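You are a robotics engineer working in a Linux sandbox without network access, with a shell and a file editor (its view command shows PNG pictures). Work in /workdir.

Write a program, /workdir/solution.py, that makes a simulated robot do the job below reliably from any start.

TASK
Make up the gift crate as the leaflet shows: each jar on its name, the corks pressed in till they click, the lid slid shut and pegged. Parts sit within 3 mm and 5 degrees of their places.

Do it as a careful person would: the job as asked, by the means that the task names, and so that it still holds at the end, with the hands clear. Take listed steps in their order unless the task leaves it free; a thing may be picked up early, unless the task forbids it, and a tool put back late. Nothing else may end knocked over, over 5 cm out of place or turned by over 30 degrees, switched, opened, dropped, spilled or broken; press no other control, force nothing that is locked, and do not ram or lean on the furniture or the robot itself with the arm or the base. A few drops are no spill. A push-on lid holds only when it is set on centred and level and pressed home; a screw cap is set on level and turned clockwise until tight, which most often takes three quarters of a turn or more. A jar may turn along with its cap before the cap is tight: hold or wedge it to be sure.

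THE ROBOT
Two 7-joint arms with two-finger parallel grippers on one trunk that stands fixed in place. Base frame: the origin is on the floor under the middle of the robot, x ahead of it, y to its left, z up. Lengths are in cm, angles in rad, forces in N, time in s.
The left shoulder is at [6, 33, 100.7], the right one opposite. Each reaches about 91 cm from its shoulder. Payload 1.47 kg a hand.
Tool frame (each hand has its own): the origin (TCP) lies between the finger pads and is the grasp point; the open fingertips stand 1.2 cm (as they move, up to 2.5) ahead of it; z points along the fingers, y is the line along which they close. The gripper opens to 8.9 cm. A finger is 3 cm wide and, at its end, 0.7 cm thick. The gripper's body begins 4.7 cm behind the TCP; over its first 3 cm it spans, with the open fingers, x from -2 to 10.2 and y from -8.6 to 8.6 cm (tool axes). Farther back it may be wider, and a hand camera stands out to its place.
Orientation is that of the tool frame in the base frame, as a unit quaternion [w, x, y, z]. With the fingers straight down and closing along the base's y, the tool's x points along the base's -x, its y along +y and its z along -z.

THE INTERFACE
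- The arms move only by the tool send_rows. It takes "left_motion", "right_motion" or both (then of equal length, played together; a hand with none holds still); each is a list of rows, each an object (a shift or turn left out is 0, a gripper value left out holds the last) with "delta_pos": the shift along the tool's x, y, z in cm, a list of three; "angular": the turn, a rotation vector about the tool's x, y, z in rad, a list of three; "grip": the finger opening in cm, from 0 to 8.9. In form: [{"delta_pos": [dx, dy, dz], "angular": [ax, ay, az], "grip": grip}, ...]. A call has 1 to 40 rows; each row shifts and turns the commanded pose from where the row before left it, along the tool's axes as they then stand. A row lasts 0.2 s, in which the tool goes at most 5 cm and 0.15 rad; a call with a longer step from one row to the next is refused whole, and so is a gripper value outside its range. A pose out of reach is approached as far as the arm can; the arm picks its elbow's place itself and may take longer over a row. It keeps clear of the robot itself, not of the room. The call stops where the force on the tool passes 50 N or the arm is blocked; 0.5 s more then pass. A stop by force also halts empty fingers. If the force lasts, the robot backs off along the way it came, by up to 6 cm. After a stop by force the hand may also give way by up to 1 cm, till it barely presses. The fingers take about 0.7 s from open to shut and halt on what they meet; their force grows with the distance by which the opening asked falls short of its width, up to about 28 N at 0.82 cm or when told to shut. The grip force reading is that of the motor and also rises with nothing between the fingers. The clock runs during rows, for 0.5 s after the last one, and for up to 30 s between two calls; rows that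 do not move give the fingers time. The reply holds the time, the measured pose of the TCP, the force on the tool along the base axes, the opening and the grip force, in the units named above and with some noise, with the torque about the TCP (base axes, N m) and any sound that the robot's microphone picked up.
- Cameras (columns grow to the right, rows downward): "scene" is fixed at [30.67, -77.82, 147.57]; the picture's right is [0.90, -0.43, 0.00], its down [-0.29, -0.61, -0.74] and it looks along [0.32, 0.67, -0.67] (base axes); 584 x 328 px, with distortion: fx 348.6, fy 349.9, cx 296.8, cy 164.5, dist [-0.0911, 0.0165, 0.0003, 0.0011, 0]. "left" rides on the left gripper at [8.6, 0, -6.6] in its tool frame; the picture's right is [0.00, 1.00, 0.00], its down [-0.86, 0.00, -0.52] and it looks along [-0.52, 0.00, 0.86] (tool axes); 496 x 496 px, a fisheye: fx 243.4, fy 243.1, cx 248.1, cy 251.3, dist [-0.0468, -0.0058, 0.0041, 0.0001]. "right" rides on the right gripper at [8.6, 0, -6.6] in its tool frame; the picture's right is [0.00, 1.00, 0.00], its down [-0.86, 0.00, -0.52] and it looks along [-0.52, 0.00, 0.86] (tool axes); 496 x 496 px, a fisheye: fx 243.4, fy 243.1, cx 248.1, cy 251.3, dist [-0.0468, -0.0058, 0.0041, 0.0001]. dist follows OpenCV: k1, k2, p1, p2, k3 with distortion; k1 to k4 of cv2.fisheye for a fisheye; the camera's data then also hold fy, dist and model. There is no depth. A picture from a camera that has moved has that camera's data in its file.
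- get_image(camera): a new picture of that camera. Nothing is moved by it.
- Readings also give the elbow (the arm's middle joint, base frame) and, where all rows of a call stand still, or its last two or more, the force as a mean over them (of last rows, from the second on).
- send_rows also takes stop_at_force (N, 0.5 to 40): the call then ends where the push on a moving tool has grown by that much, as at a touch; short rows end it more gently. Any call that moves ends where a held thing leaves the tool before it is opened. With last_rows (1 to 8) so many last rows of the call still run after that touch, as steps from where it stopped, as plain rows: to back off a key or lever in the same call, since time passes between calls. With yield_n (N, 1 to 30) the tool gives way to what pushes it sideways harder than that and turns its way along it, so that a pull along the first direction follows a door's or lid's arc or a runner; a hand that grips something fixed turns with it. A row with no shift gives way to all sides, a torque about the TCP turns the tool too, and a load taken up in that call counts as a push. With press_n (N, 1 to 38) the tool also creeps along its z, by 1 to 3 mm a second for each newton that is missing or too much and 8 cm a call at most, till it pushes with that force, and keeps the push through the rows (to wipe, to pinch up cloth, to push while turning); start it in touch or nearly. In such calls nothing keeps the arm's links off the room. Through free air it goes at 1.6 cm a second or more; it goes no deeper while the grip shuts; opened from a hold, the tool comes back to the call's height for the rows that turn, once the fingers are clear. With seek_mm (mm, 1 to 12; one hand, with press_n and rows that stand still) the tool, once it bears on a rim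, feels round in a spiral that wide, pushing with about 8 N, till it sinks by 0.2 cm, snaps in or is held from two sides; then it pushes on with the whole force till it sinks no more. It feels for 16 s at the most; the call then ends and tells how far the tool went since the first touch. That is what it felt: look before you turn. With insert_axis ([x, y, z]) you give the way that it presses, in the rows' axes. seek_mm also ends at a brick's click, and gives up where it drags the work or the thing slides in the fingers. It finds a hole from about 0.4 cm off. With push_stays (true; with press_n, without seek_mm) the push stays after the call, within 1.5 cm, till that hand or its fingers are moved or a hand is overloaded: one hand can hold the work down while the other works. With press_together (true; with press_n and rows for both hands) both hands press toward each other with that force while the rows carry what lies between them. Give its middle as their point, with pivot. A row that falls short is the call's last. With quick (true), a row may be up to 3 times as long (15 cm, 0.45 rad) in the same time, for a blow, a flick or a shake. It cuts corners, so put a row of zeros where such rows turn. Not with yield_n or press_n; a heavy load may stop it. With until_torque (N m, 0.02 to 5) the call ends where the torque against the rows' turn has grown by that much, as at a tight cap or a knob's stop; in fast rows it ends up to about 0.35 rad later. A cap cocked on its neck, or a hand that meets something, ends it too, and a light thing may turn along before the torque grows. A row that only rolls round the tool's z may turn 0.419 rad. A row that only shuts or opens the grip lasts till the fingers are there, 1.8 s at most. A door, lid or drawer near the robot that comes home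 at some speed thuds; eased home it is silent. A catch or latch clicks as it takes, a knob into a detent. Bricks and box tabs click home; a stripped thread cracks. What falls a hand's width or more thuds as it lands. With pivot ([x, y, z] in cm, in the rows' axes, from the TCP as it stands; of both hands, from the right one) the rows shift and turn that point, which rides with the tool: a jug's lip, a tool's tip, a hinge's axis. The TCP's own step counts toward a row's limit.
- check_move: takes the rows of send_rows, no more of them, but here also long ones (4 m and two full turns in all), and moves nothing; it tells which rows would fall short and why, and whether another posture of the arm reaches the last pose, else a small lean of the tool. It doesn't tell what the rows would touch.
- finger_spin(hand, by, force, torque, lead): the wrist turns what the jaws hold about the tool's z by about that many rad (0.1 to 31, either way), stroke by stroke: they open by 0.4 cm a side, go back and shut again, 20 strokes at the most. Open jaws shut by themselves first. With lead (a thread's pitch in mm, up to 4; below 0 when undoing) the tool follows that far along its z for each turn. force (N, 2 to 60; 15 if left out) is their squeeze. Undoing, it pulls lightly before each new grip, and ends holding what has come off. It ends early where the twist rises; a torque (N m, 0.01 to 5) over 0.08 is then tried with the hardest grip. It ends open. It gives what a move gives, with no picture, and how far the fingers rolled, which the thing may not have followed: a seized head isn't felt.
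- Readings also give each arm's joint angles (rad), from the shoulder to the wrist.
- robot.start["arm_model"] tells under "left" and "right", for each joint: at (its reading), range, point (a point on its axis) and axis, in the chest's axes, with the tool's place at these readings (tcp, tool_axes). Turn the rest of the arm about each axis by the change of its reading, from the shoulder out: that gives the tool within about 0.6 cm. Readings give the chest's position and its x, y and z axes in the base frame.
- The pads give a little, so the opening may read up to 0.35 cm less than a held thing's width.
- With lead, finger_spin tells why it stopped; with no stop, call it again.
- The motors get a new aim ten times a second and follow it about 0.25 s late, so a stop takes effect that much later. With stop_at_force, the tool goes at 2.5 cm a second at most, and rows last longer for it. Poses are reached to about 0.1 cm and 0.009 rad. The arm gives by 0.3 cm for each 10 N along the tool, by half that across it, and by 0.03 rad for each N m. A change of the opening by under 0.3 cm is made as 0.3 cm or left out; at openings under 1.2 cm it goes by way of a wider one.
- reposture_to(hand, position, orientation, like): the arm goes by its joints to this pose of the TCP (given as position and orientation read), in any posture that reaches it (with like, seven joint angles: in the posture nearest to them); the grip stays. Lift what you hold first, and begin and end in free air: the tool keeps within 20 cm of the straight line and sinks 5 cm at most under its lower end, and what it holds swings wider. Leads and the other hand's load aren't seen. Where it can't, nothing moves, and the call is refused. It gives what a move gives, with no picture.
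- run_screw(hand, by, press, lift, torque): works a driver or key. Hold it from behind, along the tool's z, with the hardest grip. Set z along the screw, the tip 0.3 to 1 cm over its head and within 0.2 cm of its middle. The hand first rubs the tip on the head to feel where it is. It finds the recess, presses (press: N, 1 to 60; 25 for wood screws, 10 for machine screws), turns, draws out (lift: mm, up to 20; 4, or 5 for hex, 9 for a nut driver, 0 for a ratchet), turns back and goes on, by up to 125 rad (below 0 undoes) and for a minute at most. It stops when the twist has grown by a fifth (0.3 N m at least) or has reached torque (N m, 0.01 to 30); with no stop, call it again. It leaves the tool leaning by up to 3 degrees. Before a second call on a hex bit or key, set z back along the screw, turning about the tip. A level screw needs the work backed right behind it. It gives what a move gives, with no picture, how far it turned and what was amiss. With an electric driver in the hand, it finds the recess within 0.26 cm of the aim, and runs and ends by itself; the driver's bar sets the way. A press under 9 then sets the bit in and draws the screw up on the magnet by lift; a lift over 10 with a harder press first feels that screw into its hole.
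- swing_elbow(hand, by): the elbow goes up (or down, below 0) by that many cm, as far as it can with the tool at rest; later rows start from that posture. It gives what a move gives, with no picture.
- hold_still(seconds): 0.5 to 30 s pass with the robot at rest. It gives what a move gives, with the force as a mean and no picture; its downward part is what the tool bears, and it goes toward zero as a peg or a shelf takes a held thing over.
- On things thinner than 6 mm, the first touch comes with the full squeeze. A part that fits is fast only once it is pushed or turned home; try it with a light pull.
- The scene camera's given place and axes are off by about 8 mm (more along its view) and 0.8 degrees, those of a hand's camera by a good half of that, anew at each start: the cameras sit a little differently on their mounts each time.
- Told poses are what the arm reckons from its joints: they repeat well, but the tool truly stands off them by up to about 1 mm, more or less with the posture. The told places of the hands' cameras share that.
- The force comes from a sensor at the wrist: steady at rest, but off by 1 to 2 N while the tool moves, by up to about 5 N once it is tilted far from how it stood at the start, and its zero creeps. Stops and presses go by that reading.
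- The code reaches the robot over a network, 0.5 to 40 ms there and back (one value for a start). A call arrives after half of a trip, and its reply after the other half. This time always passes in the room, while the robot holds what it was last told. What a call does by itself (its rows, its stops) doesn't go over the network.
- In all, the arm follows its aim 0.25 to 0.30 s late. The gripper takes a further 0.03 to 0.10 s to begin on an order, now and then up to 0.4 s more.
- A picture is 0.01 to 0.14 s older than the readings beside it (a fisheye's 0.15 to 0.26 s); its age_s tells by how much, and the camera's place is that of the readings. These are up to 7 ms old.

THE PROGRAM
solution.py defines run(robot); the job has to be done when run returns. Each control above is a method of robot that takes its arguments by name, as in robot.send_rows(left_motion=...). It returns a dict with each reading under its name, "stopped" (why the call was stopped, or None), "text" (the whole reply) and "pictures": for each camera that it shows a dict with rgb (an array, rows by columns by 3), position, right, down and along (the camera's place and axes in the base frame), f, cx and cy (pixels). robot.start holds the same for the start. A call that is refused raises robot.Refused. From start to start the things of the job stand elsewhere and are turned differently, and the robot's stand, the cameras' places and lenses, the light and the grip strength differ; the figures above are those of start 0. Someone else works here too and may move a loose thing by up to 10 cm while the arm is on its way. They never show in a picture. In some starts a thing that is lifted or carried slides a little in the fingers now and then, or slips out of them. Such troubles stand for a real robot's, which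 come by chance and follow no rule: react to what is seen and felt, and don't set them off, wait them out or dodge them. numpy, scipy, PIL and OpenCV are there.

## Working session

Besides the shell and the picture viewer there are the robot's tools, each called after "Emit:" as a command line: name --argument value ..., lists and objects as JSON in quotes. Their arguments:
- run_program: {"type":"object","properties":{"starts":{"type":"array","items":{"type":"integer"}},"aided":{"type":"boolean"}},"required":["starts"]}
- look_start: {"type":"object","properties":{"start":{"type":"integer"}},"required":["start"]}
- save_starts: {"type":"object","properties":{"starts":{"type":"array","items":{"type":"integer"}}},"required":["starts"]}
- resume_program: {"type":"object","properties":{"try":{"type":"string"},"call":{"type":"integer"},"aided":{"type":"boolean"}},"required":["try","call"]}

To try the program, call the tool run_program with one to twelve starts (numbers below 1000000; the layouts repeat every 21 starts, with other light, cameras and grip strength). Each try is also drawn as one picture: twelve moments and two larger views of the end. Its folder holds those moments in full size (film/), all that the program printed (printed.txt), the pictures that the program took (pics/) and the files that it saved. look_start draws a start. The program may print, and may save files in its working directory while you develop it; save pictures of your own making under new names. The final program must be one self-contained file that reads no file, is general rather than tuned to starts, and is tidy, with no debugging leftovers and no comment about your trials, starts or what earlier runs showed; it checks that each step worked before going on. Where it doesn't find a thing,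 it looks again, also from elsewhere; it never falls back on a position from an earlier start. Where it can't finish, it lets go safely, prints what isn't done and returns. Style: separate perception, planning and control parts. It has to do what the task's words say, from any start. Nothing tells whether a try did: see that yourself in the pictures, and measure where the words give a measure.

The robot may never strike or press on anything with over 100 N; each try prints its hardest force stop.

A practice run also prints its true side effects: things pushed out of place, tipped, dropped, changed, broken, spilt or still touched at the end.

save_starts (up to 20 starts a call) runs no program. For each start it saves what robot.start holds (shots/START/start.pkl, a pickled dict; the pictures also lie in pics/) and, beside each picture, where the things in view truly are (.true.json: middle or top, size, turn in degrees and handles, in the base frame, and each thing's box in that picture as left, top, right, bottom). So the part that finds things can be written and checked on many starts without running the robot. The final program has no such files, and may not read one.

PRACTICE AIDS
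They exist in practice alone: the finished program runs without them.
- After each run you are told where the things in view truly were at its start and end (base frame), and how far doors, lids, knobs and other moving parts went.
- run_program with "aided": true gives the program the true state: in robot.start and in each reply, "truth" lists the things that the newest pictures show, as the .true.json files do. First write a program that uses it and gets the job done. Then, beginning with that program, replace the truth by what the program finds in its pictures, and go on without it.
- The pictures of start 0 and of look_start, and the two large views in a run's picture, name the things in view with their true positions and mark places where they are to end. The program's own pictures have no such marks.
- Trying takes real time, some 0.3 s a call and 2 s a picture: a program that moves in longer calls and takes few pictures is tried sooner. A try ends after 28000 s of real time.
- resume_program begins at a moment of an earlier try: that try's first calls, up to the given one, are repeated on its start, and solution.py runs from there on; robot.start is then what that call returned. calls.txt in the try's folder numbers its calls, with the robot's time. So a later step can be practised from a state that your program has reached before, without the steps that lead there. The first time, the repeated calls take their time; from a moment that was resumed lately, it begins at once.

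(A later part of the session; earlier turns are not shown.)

```bash
cd /workdir && cat src/30_perception.py
```

```text
# ======================================================================================
# Perception
# ======================================================================================

LENS_AXES = np.array([[0.0, -0.85617, -0.5167], [1.0, 0.0, 0.0], [0.0, -0.5167, 0.85617]])


def tone_of(rgb):
    """Two hue ratios and the brightness, all logarithmic."""
    log = np.log(np.asarray(rgb, np.float32) + 12.0)
    return np.stack([log[..., 0] - log[..., 1], log[..., 2] - log[..., 1], log.mean(-1)], -1)


class View:
    """A hand camera's picture, balanced on the table's colour, and where it was taken from."""

    def __init__(self, picture, tcp, opening, mount_error):
        axes = np.stack([picture["right"], picture["down"], picture["along"]], 1)
        self.tool = Frame(tcp, Rotation.from_matrix(axes @ LENS_AXES.T).as_matrix())
        self.focal = np.array([picture["f"], picture["fy"]])
        self.centre = np.array([picture["cx"], picture["cy"]])
        self.dist = np.array(picture["dist"], float)
        self.opening = opening
        self.remount(mount_error)
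        self.rgb = self.balanced(np.asarray(picture["rgb"], np.float32))
        self.smooth = cv2.GaussianBlur(self.rgb, (0, 0), 0.8)
        self.tone = tone_of(self.smooth)

    def remount(self, mount_error):
        self.mount_error = np.array(mount_error)
        self.eye = self.tool @ Frame(LENS, LENS_AXES).nudged(mount_error)

    @staticmethod
    def balanced(rgb):
        red, green, blue = np.moveaxis(rgb, -1, 0)
        table = (blue > 1.2 * red) & (blue > 1.05 * green) & (green > 1.05 * red) & (blue > 55)
        if table.sum() < 1500:
            return rgb
        return rgb * (TABLE_RGB / np.median(rgb[table], 0)).astype(np.float32)

    def spread(self, angle):
        a2, k = angle * angle, self.dist
        return 1 + a2 * (k[0] + a2 * (k[1] + a2 * (k[2] + a2 * k[3])))

    def project(self, points):
        q = self.eye.local(points)
        radius = np.hypot(q[..., 0], q[..., 1]) + 1e-9
        angle = np.minimum(np.arctan2(radius, q[..., 2]), 1.6)
        return q[..., :2] * (angle * self.spread(angle) / radius)[..., None] * self.focal + self.centre

    def sees(self, points, blockers=(), margin=0.1):
        """Which points are inside the picture and clear of the gripper and of the blockers."""
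        middle = (np.array(self.rgb.shape[1::-1]) - 1) / 2
        seen = np.linalg.norm(self.project(points) - middle, axis=-1) < middle[0] - 10
        seen &= self.eye.local(points)[..., 2] > 0
        gripper = [solid.placed(self.tool).grown(margin) for solid in gripper_solids(self.opening)]
        for solid in gripper + self.between(blockers, points):
            seen[seen] = ~solid.hides(self.eye.p, points[seen])
        return seen

    def between(self, solids, points):
        """Those of the solids that may stand between the camera and the points."""
        rays = unit(points.reshape(-1, 3) - self.eye.p)
        ahead = unit(rays.mean(0))
        width = np.arccos(np.clip((rays @ ahead).min(), -1, 1))
        kept = []
        for solid in solids:
            way = solid.frame.p - self.eye.p
            size = np.arcsin(min(1.0, np.linalg.norm(solid.half) / np.linalg.norm(way)))
            if np.arccos(np.clip(unit(way) @ ahead, -1, 1)) < width + size or size > 1.5:
                kept.append(solid)
        return kept

    def likeness(self, colour):
        """How like a colour each pixel is, from 0 to 1."""
        rgb, spread = COLOURS[colour]
        off = (self.tone - tone_of(rgb)) / np.array(spread, np.float32)
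        return np.exp(-0.25 * (off ** 2).sum(-1) ** 1.5)

    def lookup(self, image, pixels):
        flat = pixels.reshape(-1, pixels.shape[-2] if pixels.ndim > 2 else 1, 2).astype(np.float32)
        return cv2.remap(image, flat, None, cv2.INTER_LINEAR).reshape(pixels.shape[:-1] + image.shape[2:])

    def sample(self, image, points):
        return self.lookup(image, self.project(points))


def search(view, shape, base, centre, reach, yaws=(0.0,), count=1, blockers=()):
    """The likeliest upright places of a shape standing at height base, as (score, frame)."""
    low, high = base + np.array(shape.heights)
    cell = 0.1 if np.ptp(shape.plan, axis=0).min() < 5 else 0.2
    half = reach + shape.radius + 5.0
    axis = np.arange(-half, half, cell)
    ground = np.stack(np.broadcast_arrays(centre[0] + axis[:, None], centre[1] + axis, high), -1)
    coarse = ground[::3, ::3]
    seen = np.kron(view.sees(coarse, blockers, 0.3), np.ones((3, 3)))[:len(axis), :len(axis)].astype(np.float32)
    own = view.sample(view.likeness(shape.colour), ground)
    contrast = ndimage.gaussian_filter(own - view.sample(view.likeness("table"), ground), 0.8)

    stride = 2 if shape.radius < 13 else 3
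    near = np.hypot(axis[:, None], axis) <= reach
    if shape is not CRATE:
        near &= ndimage.maximum_filter(own * seen, 3 if cell < 0.2 else 15) > 0.4
    seeds = ground[::stride, ::stride, :2][near[::stride, ::stride]].astype(np.float32)
    if not len(seeds):
        return []

    rim, normals = plan_samples(shape.plan)
    inset = min(0.45, np.ptp(shape.plan, axis=0).min() / 2)
    eye, shrink = view.eye.p[:2], (view.eye.p[2] - high) / (view.eye.p[2] - low)
    scores = []
    for yaw in yaws:
        r = turn_z(yaw)[:2, :2]
        top, outward = seeds[:, None] + rim @ r.T, normals @ r.T
        slide = (eye - top) * (1 - shrink)
        edge = top + slide * ((slide * outward).sum(-1, keepdims=True) > 0)
        inner, outer = (tuple(np.moveaxis(np.clip((edge + outward * step - ground[0, 0, :2]) / cell + 0.5,
                                                  0, len(axis) - 1).astype(int), -1, 0)) for step in (-inset, 0.4))
        weight = seen[inner] * seen[outer]
        scores.append((weight * (contrast[inner] - contrast[outer])).sum(1) / (1.4 * weight.sum(1) + 0.6 * len(rim)))
    best, which = np.max(scores, 0), np.argmax(scores, 0)
    found = []
    while len(found) < count and best.max() > 0:
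        k = best.argmax()
        frame = Frame.upright(*seeds[k], base, yaws[which[k]])
        found.append((float(best[k]), frame))
        offsets = np.abs((seeds - seeds[k]) @ frame.R[:2, :2])
        best = np.where((offsets < np.ptp(shape.plan, axis=0) * 0.7 + (0, 1.2 * (not shape.round))).all(1), 0, best)
    return found


def plan_samples(plan):
    """Points along a plan's border with their outward normals; short sides get several too."""
    points, normals = [], []
    for a, b in zip(plan, np.roll(plan, -1, 0)):
        count = 1 if len(plan) > 8 else max(4, int(np.linalg.norm(b - a) / 1.8))
        points += [a + (b - a) * (k + 0.5) / count for k in range(count)]
        normals += [unit(b - a)[::-1] * (1, -1)] * count
    return np.array(points), np.array(normals)


class Matches:
    """Contour points of a shape in one view, each with the edge found across it."""

    def __init__(self, view, shape, frame, reach, blockers=(), contours=None):
        self.view = view
        eye = frame.local(view.eye.p)
        hiders = list(blockers) + [solid.placed(frame).grown(-0.24 if shape.round else -0.14) for solid in shape.solids]
        parts = [(np.zeros((0, 3)), np.zeros((0, 2)), np.zeros((0, 2)), np.zeros(0))]
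        for contour in contours or shape.contours:
            points, ways = contour.trace(eye, min(0.45, shape.radius / 8))
            world = frame(points)
            seen = view.sees(world + 0.05 * unit(view.eye.p - world), hiders)
            if seen.sum() < (0.8 * len(points) if contour.spot else 1):
                continue
            pixels = view.project(world[seen])
            along = unit(view.project(frame(points[seen] + 0.02 * ways[seen])) - pixels)
            normals = along[:, ::-1] * (1, -1)
            offsets, strength = find_edges(view, pixels, normals, contour.colours, reach)
            if contour.spot and reach < 4:
                offsets -= np.median(offsets)
            parts.append((points[seen], pixels + normals * offsets[:, None], normals, strength))
        self.points, self.targets, self.normals, strength = (np.concatenate(column) for column in zip(*parts))
        self.weights = np.clip(strength / 6.0, 0.0, 1.0)

    def misses(self, frame):
        """Distance in pixels of each contour point from its edge."""
        return ((self.view.project(frame(self.points)) - self.targets) * self.normals).sum(1)

    def agreeing(self, frame):
        return (np.abs(self.misses(frame)) < 1.3) & (self.weights > 0.4)


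def find_edges(view, pixels, normals, colours, reach):
    """Where along each normal the picture changes most from the inner to the outer colour, and how sharply.

    Without colours any sharp change counts, as shadows and glare turn the contrast either way.
    With the same colour on both sides it is a thin dark line that is sought.
    """
    steps = np.arange(-reach - 3, reach + 3.1, 0.5)
    across = pixels[:, None] + normals[:, None] * steps[:, None]
    profile = sum(view.lookup(view.rgb, across + normals[:, None, ::-1] * (k, -k)) for k in (-1.2, 0, 1.2)) / 3
    slope = -2 * ndimage.gaussian_filter1d(profile, 1.8, axis=1, order=1)
    if colours is None:
        drop = np.linalg.norm(slope, axis=-1) * 70 / (profile.mean((1, 2))[:, None] + 40) - 2.0
    elif colours[0] == colours[1]:
        drop = 8 * ndimage.gaussian_filter1d(profile.mean(-1), 2.0, axis=1, order=2)
    else:
        inside, outside = (np.array(COLOURS[name][0], float) for name in colours)
        change = unit(inside - outside)
        if colours[1] == "table":
            change = unit(change - 0.75 * (change @ unit(outside)) * unit(outside))
        drop = slope @ change
    favoured = np.minimum(drop, 0.3 * drop + 8) * np.exp(-0.5 * (steps / (1.2 * reach)) ** 2)
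    k, rows = favoured[:, 6:-6].argmax(1) + 6, np.arange(len(pixels))
    k += np.argmax([drop[rows, k + j] for j in range(-2, 3)], 0) - 2
    a, b, c = (drop[rows, k + j] for j in (-1, 0, 1))
    peak = (b >= a) & (b >= c)
    return steps[k] + 0.25 * np.where(peak, (a - c) / np.minimum(a - 2 * b + c, -1e-6), 0), b * peak


def snap(view, shape, frame, reach, blockers=(), axes=np.eye(3)[:2]):
    """The shift of a round thing along two axes that lays its outline on the sharpest edges."""
    traces = [contour.trace(frame.local(view.eye.p), shape.radius / 8) for contour in shape.contours]
    points, ways = (np.vstack(column) for column in zip(*traces))
    seen = view.sees(frame(points), blockers)
    if seen.sum() < 8:
        return frame
    points, ways = frame(points[seen]), ways[seen] @ frame.R.T
    normals = unit(view.project(points + 0.02 * ways) - view.project(points))[:, ::-1] * (1, -1)
    grid = np.array(list(product(np.arange(-reach, reach + 0.01, 0.07), repeat=2)))
    pixels = view.project(points + (grid @ axes)[:, None])
    inner, outer = (view.lookup(view.smooth, pixels + side * normals) for side in (-1.0, 1.0))
    sharpness = np.linalg.norm(inner - outer, axis=-1) / ((inner + outer).mean(-1) + 80)
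    score = np.minimum(sharpness, 0.1 + 0.1 * sharpness).mean(1) * (1 - 0.1 * (grid ** 2).sum(1) / reach ** 2)
    return frame.shifted(grid[score.argmax()] @ axes)


class Fit:
    """A shape's pose fitted to the edges in views, moving only along the given freedoms.

    A freedom is (axis, spread): axes 0-2 shift and 3-5 turn it, about and along `about`.
    """

    def __init__(self, views, shape, frame, freedoms, blockers=(), reaches=(9, 5, 3, 2), about=None, contours=None):
        about = about or Frame(frame.p)
        axes, spreads = (np.array(column) for column in zip(*freedoms))
        rest = about.inverse() @ frame

        def posed(x):
            step = np.zeros(6)
            step[axes] = x
            return about.nudged(step) @ rest

        def residuals(x):
            pose = posed(x)
            return np.concatenate([m.misses(pose) * m.weights for m in matches] + [x / spreads])

        x = np.zeros(len(axes))
        for reach in reaches:
            matches = [Matches(view, shape, posed(x), reach, blockers, contours) for view in views]
            result = least_squares(residuals, x, loss="cauchy", f_scale=max(0.6, reach / 4), x_scale=spreads / 10,
                                   max_nfev=15)
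            x = result.x
        self.frame = posed(x)
        agreeing = np.concatenate([m.agreeing(self.frame) for m in matches])
        self.count = int(agreeing.sum())
        self.share = self.count / max(len(agreeing), 1)
        rows = result.jac[np.r_[agreeing, np.ones(len(axes), bool)]]
        self.doubt = np.sqrt(np.diag(np.linalg.pinv(rows.T @ rows)))


def sliding(shape):
    """The freedoms of a shape that stands on something level."""
    return [(0, 2.0), (1, 2.0)] + ([] if shape.round else [(5, 0.3)])


def fit_standing(view, shape, frame, reach, blockers=()):
    """Fits a thing that stands on something level, within about `reach` of the frame."""
    if shape.round:
        return Fit([view], shape, snap(view, shape, frame, reach, blockers), sliding(shape), blockers, (2, 2))
    return Fit([view], shape, frame, sliding(shape), blockers)


def fit_floating(view, frame):
    """Fits the crate with the freedoms that take up a camera's unknown mount error."""
    fits = [Fit([view], CRATE, frame.raised(dz), sliding(CRATE) + [(2, 1.5), (3, 0.03), (4, 0.03)], (), (20, 12, 6, 3, 2))
            for dz in (0.0, -0.8, 0.8)]
    return max(fits, key=lambda fit: fit.count)


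def calibrate(views, frames, table=None):
    """The camera's mount error and the crate's frame, from the name dots seen from several sides.

    Also gives the share of the dots' edges that agree, which is low if the crate moved meanwhile.
    The table's height, where it has been felt, steadies the result.
    """
    dots = name_dots()
    x = np.r_[views[0].mount_error, frames[0].p, frames[0].yaw]

    def residuals(x):
        for view in views:
            view.remount(x[:6])
        crate = Frame.upright(*x[6:])
        felt = np.full(25, 0.0 if table is None else (x[8] - table) / 0.05)
        return np.concatenate([m.misses(crate) * m.weights for m in matches] + [x[:3] / 0.7, x[3:6] / 0.008, felt])

    for reach in (3, 2, 2):
        matches = [Matches(view, CRATE, frame, reach, contours=dots) for view, frame in zip(views, frames)]
        x = least_squares(residuals, x, loss="soft_l1", f_scale=0.5, x_scale="jac").x
        residuals(x)
        frames = [Frame.upright(*x[6:])] * len(views)
    share = min((m.agreeing(frames[0]).sum() / max(len(m.points), 48) for m in matches))
    return x[:6], frames[0], share


def find_leaflet(view, table):
    """The frame of the leaflet's foot: the near border of the large white patch behind the kit."""
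    xs, ys = np.arange(70, 115, 0.25), np.arange(-55, 55, 0.25)
    ground = np.stack(np.broadcast_arrays(xs[:, None], ys, table), -1)
    tone = view.sample(view.tone, ground) - tone_of(COLOURS["salt"][0])
    white = (np.abs(tone[..., :2]).max(-1) < 0.12) & (tone[..., 2] > -0.3)
    patches, count = ndimage.label(ndimage.binary_closing(white, iterations=2))
    if not count:
        return None
    points = ground[patches == 1 + np.bincount(patches.ravel())[1:].argmax()][:, None, :2].astype(np.float32)
    corners = cv2.approxPolyDP(cv2.convexHull(points), 0.7, True)[:, 0]
    sides = np.roll(corners, -1, 0) - corners
    k = sides[:, 1].argmin()
    if not 34 < np.linalg.norm(sides[k]) < 50:
        return None
    return Frame.upright(*(corners[k] + sides[k] / 2), table, heading(sides[k]))


def is_hollow_yellow(view, frame):
    """Tells the open saffron jar from the capped honey jar, by the shading and hue of its top."""
    top = np.vstack([ring(radius, OPEN_HEIGHT + 0.5, 24) for radius in (0.4, 0.8, 1.2)])
    tone = view.sample(view.tone, frame(top))
    shading = np.subtract(*np.percentile(tone[:, 2], (85, 15)))
    return (min(shading, 0.3) - 0.13) / 0.07 > (np.median(tone[:, 0]) - 0.14) / 0.025


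def is_bare_table(view, point, radius, blockers):
    disc = np.vstack([ring(r, 0.0, 32) for r in np.linspace(0.3, radius, 8)]) + point
    seen = view.sees(disc, blockers)
    return seen.mean() > 0.7 and (view.sample(view.likeness("table"), disc[seen]) > 0.3).mean() > 0.97
```

```bash
cd /workdir && cat src/35_scene.py src/40_planning.py
```

```text
class Thing:
    """A part of the kit and where it was last seen; once packed, it rides with the crate."""

    def __init__(self, name, shape, frame):
        self.name, self.shape = name, shape
        self.carrier, self.local = None, frame

    @property
    def packed(self):
        return self.carrier is not None

    @property
    def frame(self):
        return self.carrier.frame @ self.local if self.packed else self.local

    def set(self, frame, carrier=None):
        self.carrier = carrier
        self.local = carrier.frame.inverse() @ frame if carrier else frame

    def solids(self):
        return [solid.placed(self.frame) for solid in self.shape.solids]


class Scene:
    """What is known of the table: its height, the kit's parts and what else stands on it."""

    def __init__(self):
        self.table = TABLE_TOP
        self.things, self.fixtures = [], []
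        self.crate = self.held = None

    def add(self, name, shape, frame):
        self.things.append(Thing(name, shape, frame))
        return self.things[-1]

    def of(self, *shapes):
        return [thing for thing in self.things if thing.shape in shapes]

    def solids(self, without=None):
        standing = [thing for thing in self.things if thing not in (without, self.held)]
        return self.fixtures + [solid for thing in standing for solid in thing.solids()]

    def crowds(self, shape, frame, without=None):
        """Whether a shape at this frame would share its place with a thing known to be there."""
        plan = footprint(shape, frame)
        return any(cv2.intersectConvexConvex(plan, footprint(thing.shape, thing.frame))[0]
                   > 0.25 * min(cv2.contourArea(plan), cv2.contourArea(footprint(thing.shape, thing.frame)))
                   for thing in self.things if thing not in (without, self.held))

    def spot(self, view, shape, centre, reach, yaws, count=1, without=None):
        """Where things of a shape that aren't known yet stand in a view, the surest first."""
        blockers = [solid for thing in self.things if thing not in (without, self.held) for solid in thing.solids()]
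        found = []
        for score, frame in search(view, shape, self.table + shape.lift, centre, reach, yaws, count + 2, blockers):
            if len(found) == count or score < shape.min_score or self.crowds(shape, frame, without):
                continue
            if shape.colour in ("honey", "saffron") and is_hollow_yellow(view, frame) != (shape.colour == "saffron"):
                continue
            fit = fit_standing(view, shape, frame, 0.6, blockers)
            if fit.share > 0.6 and fit.doubt[:2].max() < 0.2:
                found.append(fit.frame)
        return found

    def track(self, view, thing, reach=0.6):
        """Fits a thing anew near where it was; tells whether the view shows it there."""
        blockers = self.solids(thing) + (self.held.solids() if self.held else [])
        fit = fit_standing(view, thing.shape, thing.frame, reach, blockers)
        if fit.share < 0.62 or fit.count < 15 or fit.doubt[:2].max() > (0.05 if thing is self.crate else 0.2):
            return False
        thing.set(fit.frame, thing.carrier)
        return True


def footprint(shape, frame):
    plan = shape.plan + np.sign(shape.plan) * (0.0, 0.8 * (shape.width < 1))
    return frame(np.c_[plan, np.zeros(len(plan))])[:, :2].astype(np.float32)
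# ======================================================================================
# Planning
# ======================================================================================

LEANS = np.radians(np.arange(0, 46, 5))
YAWS = np.radians(np.arange(-120, 120.1, 7.5))
PAD_SHIFTS = (-0.8, -0.4, 0.0, 0.4, 0.8)
GRASP_SLACK, RELEASE_SLACK = 1.4, 0.4    # how much wider than the thing the fingers stand
HEADROOM = 0.12                          # kept between the gripper and what lies under it
CARRY_GAP = 1.2                          # kept around the gripper and its load on their way
EASY_REACH = 70.5                        # from a shoulder, with the fingers straight down
PARKED = {side: Frame((58.0, y, 96.0), tool_axes(0.0, 0.1)) for side, y in zip(SIDES, (42.0, -42.0))}


class Relief:
    """How high things stand over each spot of the table, each widened by a margin."""

    CELL, CORNER, SIZE = 0.05, np.array([40.0, -75.0]), np.array([1400, 2800])

    def __init__(self, solids, table, margin):
        self.heights = np.full(self.SIZE, table, np.float32)
        tops = [solid.corners()[:, 2].max() for solid in solids]
        for k in np.argsort(tops):
            cells = (solids[k].grown(margin).corners()[:, :2] - self.CORNER) / self.CELL
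            outline = cv2.convexHull(np.round(cells[:, ::-1] * 16).astype(np.int32))
            cv2.fillConvexPoly(self.heights, outline, float(max(tops[k], table)), shift=4)

    def room(self, points):
        """How far each set of points could go down before it meets something; below 0 it is in it."""
        cells = np.clip(((points[..., :2] - self.CORNER) / self.CELL + 0.5).astype(int), 0, self.SIZE - 1)
        return (points[..., 2] - self.heights[cells[..., 0], cells[..., 1]]).min(-1)


def turned(points, axes):
    """One copy of the points for each of a stack of orientations."""
    return points @ np.swapaxes(axes, -1, -2)


def tool_at(tips, axes, opening):
    """The tool's pose that puts the middle of its fingertips at a point."""
    return Frame(tips - axes[:, 2] * tip_ahead(opening), axes)


def within_reach(side, p, axes, rise=0.0):
    """Whether the arm gets to these poses, and also as far above them."""
    aimed = np.arctan2(axes[..., 1, 0], axes[..., 0, 0]) - bearing(side, np.reshape(p, (-1, 3))[0])
    furthest = np.maximum(stretch(side, p, axes), stretch(side, p + UP * rise, axes))
    return (furthest <= MAX_STRETCH) & (np.abs(wrap(aimed)) < np.radians(135))


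def viewpoint(scene, side, point, height, yaw=None, back=0.0):
    """A pose with the camera over a point, or as near to that as the arm and the room allow."""
    ahead = bearing(side, point)
    yaw = ahead / 2 if yaw is None else yaw
    relief = Relief(scene.solids(), scene.table, CARRY_GAP)
    for retreat in np.arange(back, back + 30.0, 2.0):
        lens = point + UP * height - retreat * turn_z(ahead if retreat > back else yaw)[:, 0]
        for lean in np.radians(np.arange(10, 46, 5)) + min(0.4, np.arctan2(retreat, height)):
            axes = tool_axes(yaw, min(lean, 0.8))
            pose = Frame(lens - axes @ LENS, axes)
            pose = pose.raised(max(0.0, CARRY_GAP - relief.room(pose(hand_points(0.0, WIDE_OPEN)))))
            if within_reach(side, pose.p, axes) and pose.p[2] < lens[2] + 2.0:
                return pose
    return PARKED[side]


def calibration_poses(side, point):
    """Poses that aim the camera at a point with the tool turned in several ways."""
    sign, poses = 1 if side == "right" else -1, []
    for distance, *angles in ((28, 10, 28, 0), (23, 10, 42, 0), (23, 90, 15, -15), (23, -65, 20, 20), (21, 0, 12, 0)):
        axes = tool_axes(*np.radians(angles) * (sign, 1, sign))
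        pose = Frame(point - axes @ (LENS + distance * LENS_AXIS), axes)
        while stretch(side, pose.p, axes) > MAX_STRETCH:
            pose = pose.shifted(-turn_z(bearing(side, point))[:, 0])
        poses.append(pose)
    return poses


def hand_points(*openings):
    """The gripper's edge points in its tool frame, for each of the openings."""
    return np.vstack([gripper_points(opening) + UP * tip_ahead(opening) for opening in openings])


def pose_between(a, b, share, side):
    """Poses blend by position, yaw, lean and roll, so that what is held upright stays upright."""
    c = pose_numbers(a, side) * (1 - share) + pose_numbers(b, side) * share
    return Frame(c[:3], tool_axes(*c[3:]))


def pose_numbers(pose, side):
    angles, ahead = tool_angles(pose.R), bearing(side, pose.p)
    angles[0] = ahead + wrap(angles[0] - ahead)
    return np.r_[pose.p, angles]


def route(scene, side, start, goal, points):
    """Poses that take the tool, with these points on it, up, across and down to the goal."""
    relief = Relief(scene.solids(), scene.table, CARRY_GAP)
    poses = [pose_between(start, goal, share, side) for share in np.linspace(0, 1, 40)]
    rooms = np.array([relief.room(pose(points)) for pose in poses])
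    if rooms.min() > CARRY_GAP - 0.1:
        return [goal]
    height = max(pose.p[2] + CARRY_GAP - room for pose, room in zip(poses, rooms))
    return [pose.raised(height - pose.p[2]) for pose in (start, goal) if pose.p[2] < height] + [goal]


class Option:
    """One way of doing something: a hand, what it costs, and the particulars by name."""

    def __init__(self, cost, side, **particulars):
        self.cost, self.side = cost, side
        self.__dict__.update(particulars)


class Berth:
    """Where an upright round thing is taken from or set down, and the room there for the fingers."""

    def __init__(self, scene, thing, foot, opening, margins, offsets=((0.0, 0.0),), max_drop=0.0):
        self.top = foot.p + UP * thing.shape.heights[1]
        self.yaws = YAWS + wrap(foot.yaw, np.pi / 2)
        self.offsets = np.c_[offsets, np.zeros(len(offsets))] @ foot.R.T
        self.width, self.max_drop = thing.shape.width, max_drop
        self.rise = scene.table + RIM + CARRY_GAP - foot.p[2]
        self.points = gripper_points(opening) + UP * (tip_ahead(opening) - tip_ahead(self.width))
        self.reliefs = [Relief(scene.solids(without=thing), scene.table, margin) for margin in margins]

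    def best(self, side, lean, shift, depths):
        """For each depth of grip the lowest cost, with its yaw, offset and drop."""
        axes = tool_axes(self.yaws, lean)
        tips = self.top - shift * axes[:, :, 0]
        able = within_reach(side, tips - axes[:, :, 2] * tip_ahead(self.width), axes, self.rise)
        if not able.any():
            return [None] * len(depths)
        yaws = self.yaws[able]
        points = (turned(self.points, axes[able]) + tips[able, None]) + self.offsets[:, None, None]
        room = np.array([relief.room(points) for relief in self.reliefs]) - HEADROOM
        aside = np.linalg.norm(self.offsets, axis=1)
        base = (np.arange(len(self.reliefs))[:, None, None] * 0.7 + (0.6 * (aside > 0.15) + 1.5 * aside)[:, None]
                + 0.25 * np.abs(yaws - bearing(side, self.top) / 2))
        found = []
        for depth in depths:
            drop = np.maximum(depth - room, 0.0)
            costs = np.where(drop <= self.max_drop, base + 3.0 * drop, np.inf)
            m, o, y = np.unravel_index(costs.argmin(), costs.shape)
            found.append(Option(costs[m, o, y], side, yaw=yaws[y], offset=self.offsets[o], drop=drop[m, o, y])
                         if np.isfinite(costs[m, o, y]) else None)
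        return found


def source_berth(scene, thing, frame):
    slack = RELEASE_SLACK + 0.3 if thing.packed else GRASP_SLACK
    berth = Berth(scene, thing, frame, thing.shape.width + slack, (0.12,) if thing.packed else (0.6, 0.25))
    berth.opening = thing.shape.width + slack
    return berth


def plan_transfer(source, target, depths, sides=SIDES):
    """The cheapest way to take a round thing at one berth and set it down upright at another."""
    best = None
    for side, lean, shift in product(sides, LEANS, PAD_SHIFTS):
        if best and best.cost < 0.8 * lean + 0.8 * shift ** 2 - 0.5:
            continue
        takes = source.best(side, lean, shift, depths)
        puts = target.best(side, lean, shift, depths) if any(takes) else ()
        for depth, take, put in zip(depths, takes, puts):
            middle = shift + depth * np.sin(lean) / 2
            if take and put and abs(middle) < 0.9:
                cost = take.cost + put.cost + 0.8 * lean + 1.2 * middle ** 2 + 1.5 * (depths[0] / depth - 1)
                if best is None or cost < best.cost:
                    best = Option(cost, side, lean=lean, shift=shift, depth=depth, opening=source.opening,
                                  take=take, put=put)
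    return best


def round_grasp(shape, foot, plan, yaw):
    """The tool's pose for a planned grip on a round thing standing at foot."""
    axes = tool_axes(yaw, plan.lean)
    return tool_at(foot + UP * (shape.heights[1] - plan.depth) - plan.shift * axes[:, 0], axes, shape.width)


def plan_rigid(scene, thing, grips, journeys, width, opening):
    """The cheapest hand, grip and journey for a thing that is taken in one of a few set ways.

    Grips are (cost, tool pose in the thing's frame), journeys (cost, frames that the thing goes through).
    """
    reliefs = [Relief(scene.solids(without=thing), scene.table, margin) for margin in (0.5, 0.2)]
    points = hand_points(width, opening)
    options = sorted((Option(a + b, side, grip=grip, journey=journey, opening=opening)
                      for (a, grip), (b, journey), side in product(grips, journeys, SIDES)), key=lambda o: o.cost)
    for relief in reliefs:
        for option in options:
            poses = [frame @ option.grip for frame in (thing.frame, thing.frame.raised(RIM + 1), *option.journey)]
            if all(within_reach(option.side, pose.p, pose.R) and relief.room(pose(points)) > 0 for pose in poses):
                return option
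    return None


def edge_grips(top, yaws, width, depth, leans=LEANS[:8]):
    """Grips from above on an edge, with the lowest corner of the fingertips at this depth."""
    return [(lean, tool_at(top - UP * (depth - 1.5 * np.sin(lean)), tool_axes(yaw, lean), width))
            for yaw, lean in product(yaws, leans)]


def plan_divider(scene, divider, seat):
    """The divider is as long as the crate is wide inside, so it goes in askew and is then turned square."""
    long = divider.shape is LONG_DIVIDER
    grips = [(cost + 0.05 * abs(along), grip) for along in ((0.0, 3.2, -3.2, 6.4, -6.4) if long else (3.0, -3.0))
             for cost, grip in edge_grips(np.array([along, 0, DIVIDER_HEIGHT]), (0.0, np.pi), 0.3, 1.8)]
    journeys = []
    for flip, skew in product((0.0, np.pi), np.radians((17, -17) if long else (28, -28))):
        down = scene.crate.frame @ seat @ Frame.upright(0, 0, 0, flip)
        square = down.raised(GUIDE_TOP + 0.45 - FLOOR)
        askew = square @ Frame.upright(0, 0, 0, skew)
        turning = abs(wrap(down.yaw + skew - divider.frame.yaw))
        journeys.append((0.3 * turning, [askew.raised(RIM + 0.7 - GUIDE_TOP), askew, square, down]))
    return plan_rigid(scene, divider, grips, journeys, 0.3, 2.0)


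LID_SHUT = Frame((HOLES[0][0] - BAR_X, 0.0, SILL))
LID_TRAVEL = 27.2     # from where its leading edge is level with the crate's low end


def plan_lid(scene, lid):
    grips = [(cost + 0.1 * abs(along), grip) for along in (0.0, 2.0, -2.0)
             for cost, grip in edge_grips(np.array([BAR_X, along, BAR_TOP]), (np.pi / 2, -np.pi / 2), 1.6, 1.35)]
    journey = [scene.crate.frame @ LID_SHUT.shifted((out, 0, up)) for out, up in ((LID_TRAVEL + 2, 2), (8, 0), (0, 0))]
    return plan_rigid(scene, lid, grips, [(0.0, journey)], 1.6, 3.4)


def plan_drag(scene):
    """Draws the crate by its front wall to where both arms work in it with ease; None if that gains little."""
    crate = scene.crate
    loose = [thing for thing in scene.things if thing is not crate and not thing.packed]

    def strain(frame):
        """How far the crate's ends are beyond easy reach, and how much it crowds the loose things."""
        ends = frame([(-1.5 * PITCH, 0, 0), (1.5 * PITCH, 0, 0)])
        total = max(0.0, *(np.linalg.norm((end - SHOULDER[side])[:2]) - EASY_REACH for end, side in zip(ends, SIDES)))
        for thing in loose:
            plan = frame.local(thing.frame(thing.shape.underside))[:, :2]
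            gap = np.linalg.norm(plan - np.clip(plan, CRATE.plan.min(0), CRATE.plan.max(0)), axis=1).min()
            total += 3.0 * max(0.0, (4.2 if thing.shape.width < 1 else 1.5) - gap)
        return total

    now, options = strain(crate.frame), []
    if now <= 1.0:
        return None
    for dx, dy, turning in product(np.arange(4, -12.1, -1.0), np.arange(-6, 6.1, 1.5), (0.0, -0.08, 0.08, -0.16, 0.16)):
        way = [Frame(crate.frame.p + k * np.array([dx, dy, 0]), turn_z(crate.frame.yaw + k * turning))
               for k in np.linspace(0, 1, 9)]
        gain = now - strain(way[-1])
        if gain > 1.0:
            options.append((0.25 * np.hypot(dx, dy) + 4 * abs(turning) - gain, way))
    relief = Relief([solid for thing in loose for solid in thing.solids()] + scene.fixtures, scene.table, 0.8)
    grips = edge_grips(np.array([0.0, -6.8, RIM]), (0.0, np.pi), 0.8, 1.2, LEANS)
    for _, way in sorted(options, key=lambda option: option[0]):
        counts = [np.sum(relief.room(frame.raised(0.1)(CRATE.underside)[:, None]) < 0) for frame in way]
        if counts[-1] == 0 and max(counts) <= counts[0]:
            return plan_rigid(scene, crate, grips, [(0.0, way[-1:])], 0.8, 2.2)
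    return None


def plan_nudge(scene, jar, goal, further):
    """A push with the side of the shut fingertips that slides a packed jar to its place."""
    way = (goal - jar.frame.p) * (1, 1, 0)
    length, way = np.linalg.norm(way), unit(way)
    across = np.cross(UP, way)
    top = jar.frame.p[2] + jar.shape.heights[1]
    lowest = max(top - 1.0, scene.crate.frame.p[2] + FLOOR + DIVIDER_HEIGHT + HEADROOM)
    riders = [thing for thing in scene.of(CORK) if np.linalg.norm((thing.frame.p - jar.frame.p)[:2]) < 1.5]
    others = [solid for thing in scene.things if thing not in (jar, *riders) for solid in thing.solids()]
    relief = Relief(others + scene.fixtures, scene.table, 0.15)
    rounds = [(jar.shape.width / 2, top)] + [(CORK_RADIUS, cork.frame.p[2] + CORK_HEIGHT) for cork in riders]

    def meeting(points):
        """How far the points go along the way till they meet the jar."""
        along, aside = (points - jar.frame.p) @ way, (points - jar.frame.p) @ across
        return min(np.where((points[:, 2] < height) & (np.abs(aside) < radius),
                            -along - np.sqrt(np.maximum(radius ** 2 - aside ** 2, 0)), np.inf).min()
                   for radius, height in rounds)

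    options = [Option(lean + 0.8 * abs(skew) + 0.3 * (quarter % 2 == 0), side, axes=tool_axes(yaw, lean))
               for side, lean, quarter, skew in product(SIDES, LEANS[:8], range(4), np.radians((0, 15, -15, 30, -30)))
               for yaw in [heading(way) + quarter * np.pi / 2 + skew]]
    for option in sorted(options, key=lambda o: o.cost):
        points = turned(gripper_points(0.0), option.axes)
        points[:, 2] += (height := lowest - points[:, 2].min())
        low = points[points[:, 2] < top - 0.2]
        nose = low[low @ way > (low @ way).max() - 0.05].mean(0) * (1, 1, 0)
        shift = jar.frame.p * (1, 1, 0) - nose - 3.0 * way
        advance = [meeting(points + shift + UP * dz) for dz in (0.0, -0.12, 0.12)]
        if not np.isfinite(advance).all() or np.ptp(advance) > 0.15:
            continue
        poses = [tool_at(shift + UP * height + way * (advance[0] + more), option.axes, 0.0) for more in (-0.3, length + further)]
        if all(within_reach(option.side, pose.p, pose.R, 5.0) and relief.room(pose(hand_points(0.0))) > 0.05
               for pose in poses):
            option.start, option.end = poses
            return option
    return None


def plan_press(scene, top, without=None):
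    """Puts the lowest part of the shut fingertips on a point, as upright as the reach allows."""
    relief = Relief(scene.solids(without), scene.table, 0.3)
    options = [Option(lean + 0.1 * abs(yaw) + 0.02 * abs(bearing(side, top)), side, axes=tool_axes(yaw, lean), lean=lean)
               for side, lean, yaw in product(SIDES, LEANS[:8], YAWS[::2])]
    for option in sorted(options, key=lambda o: o.cost):
        option.pose = tool_at(top + option.axes[:, 0] * (1.3 if option.lean else 0.0), option.axes, 0.0)
        if (within_reach(option.side, option.pose.p, option.axes, 4.0)
                and relief.room(option.pose(hand_points(0.0))) > -0.15):
            return option
    return None


def free_spots(scene, thing, near):
    """Places on the table with room all round for a thing and the fingers, the nearest first."""
    relief = Relief(scene.solids(without=thing), scene.table, 0.0)
    disc = np.vstack([ring(radius, 0.1, 40) for radius in np.arange(0.5, 4.6, 0.25)])
    spots = [np.array([x, y, scene.table]) for x, y in product(np.arange(54.0, 80.0, 1.5), np.arange(-36.0, 40.0, 1.5))]
    return sorted((spot for spot in spots if relief.room(disc + spot) > 0), key=lambda spot: np.linalg.norm(spot - near))
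```

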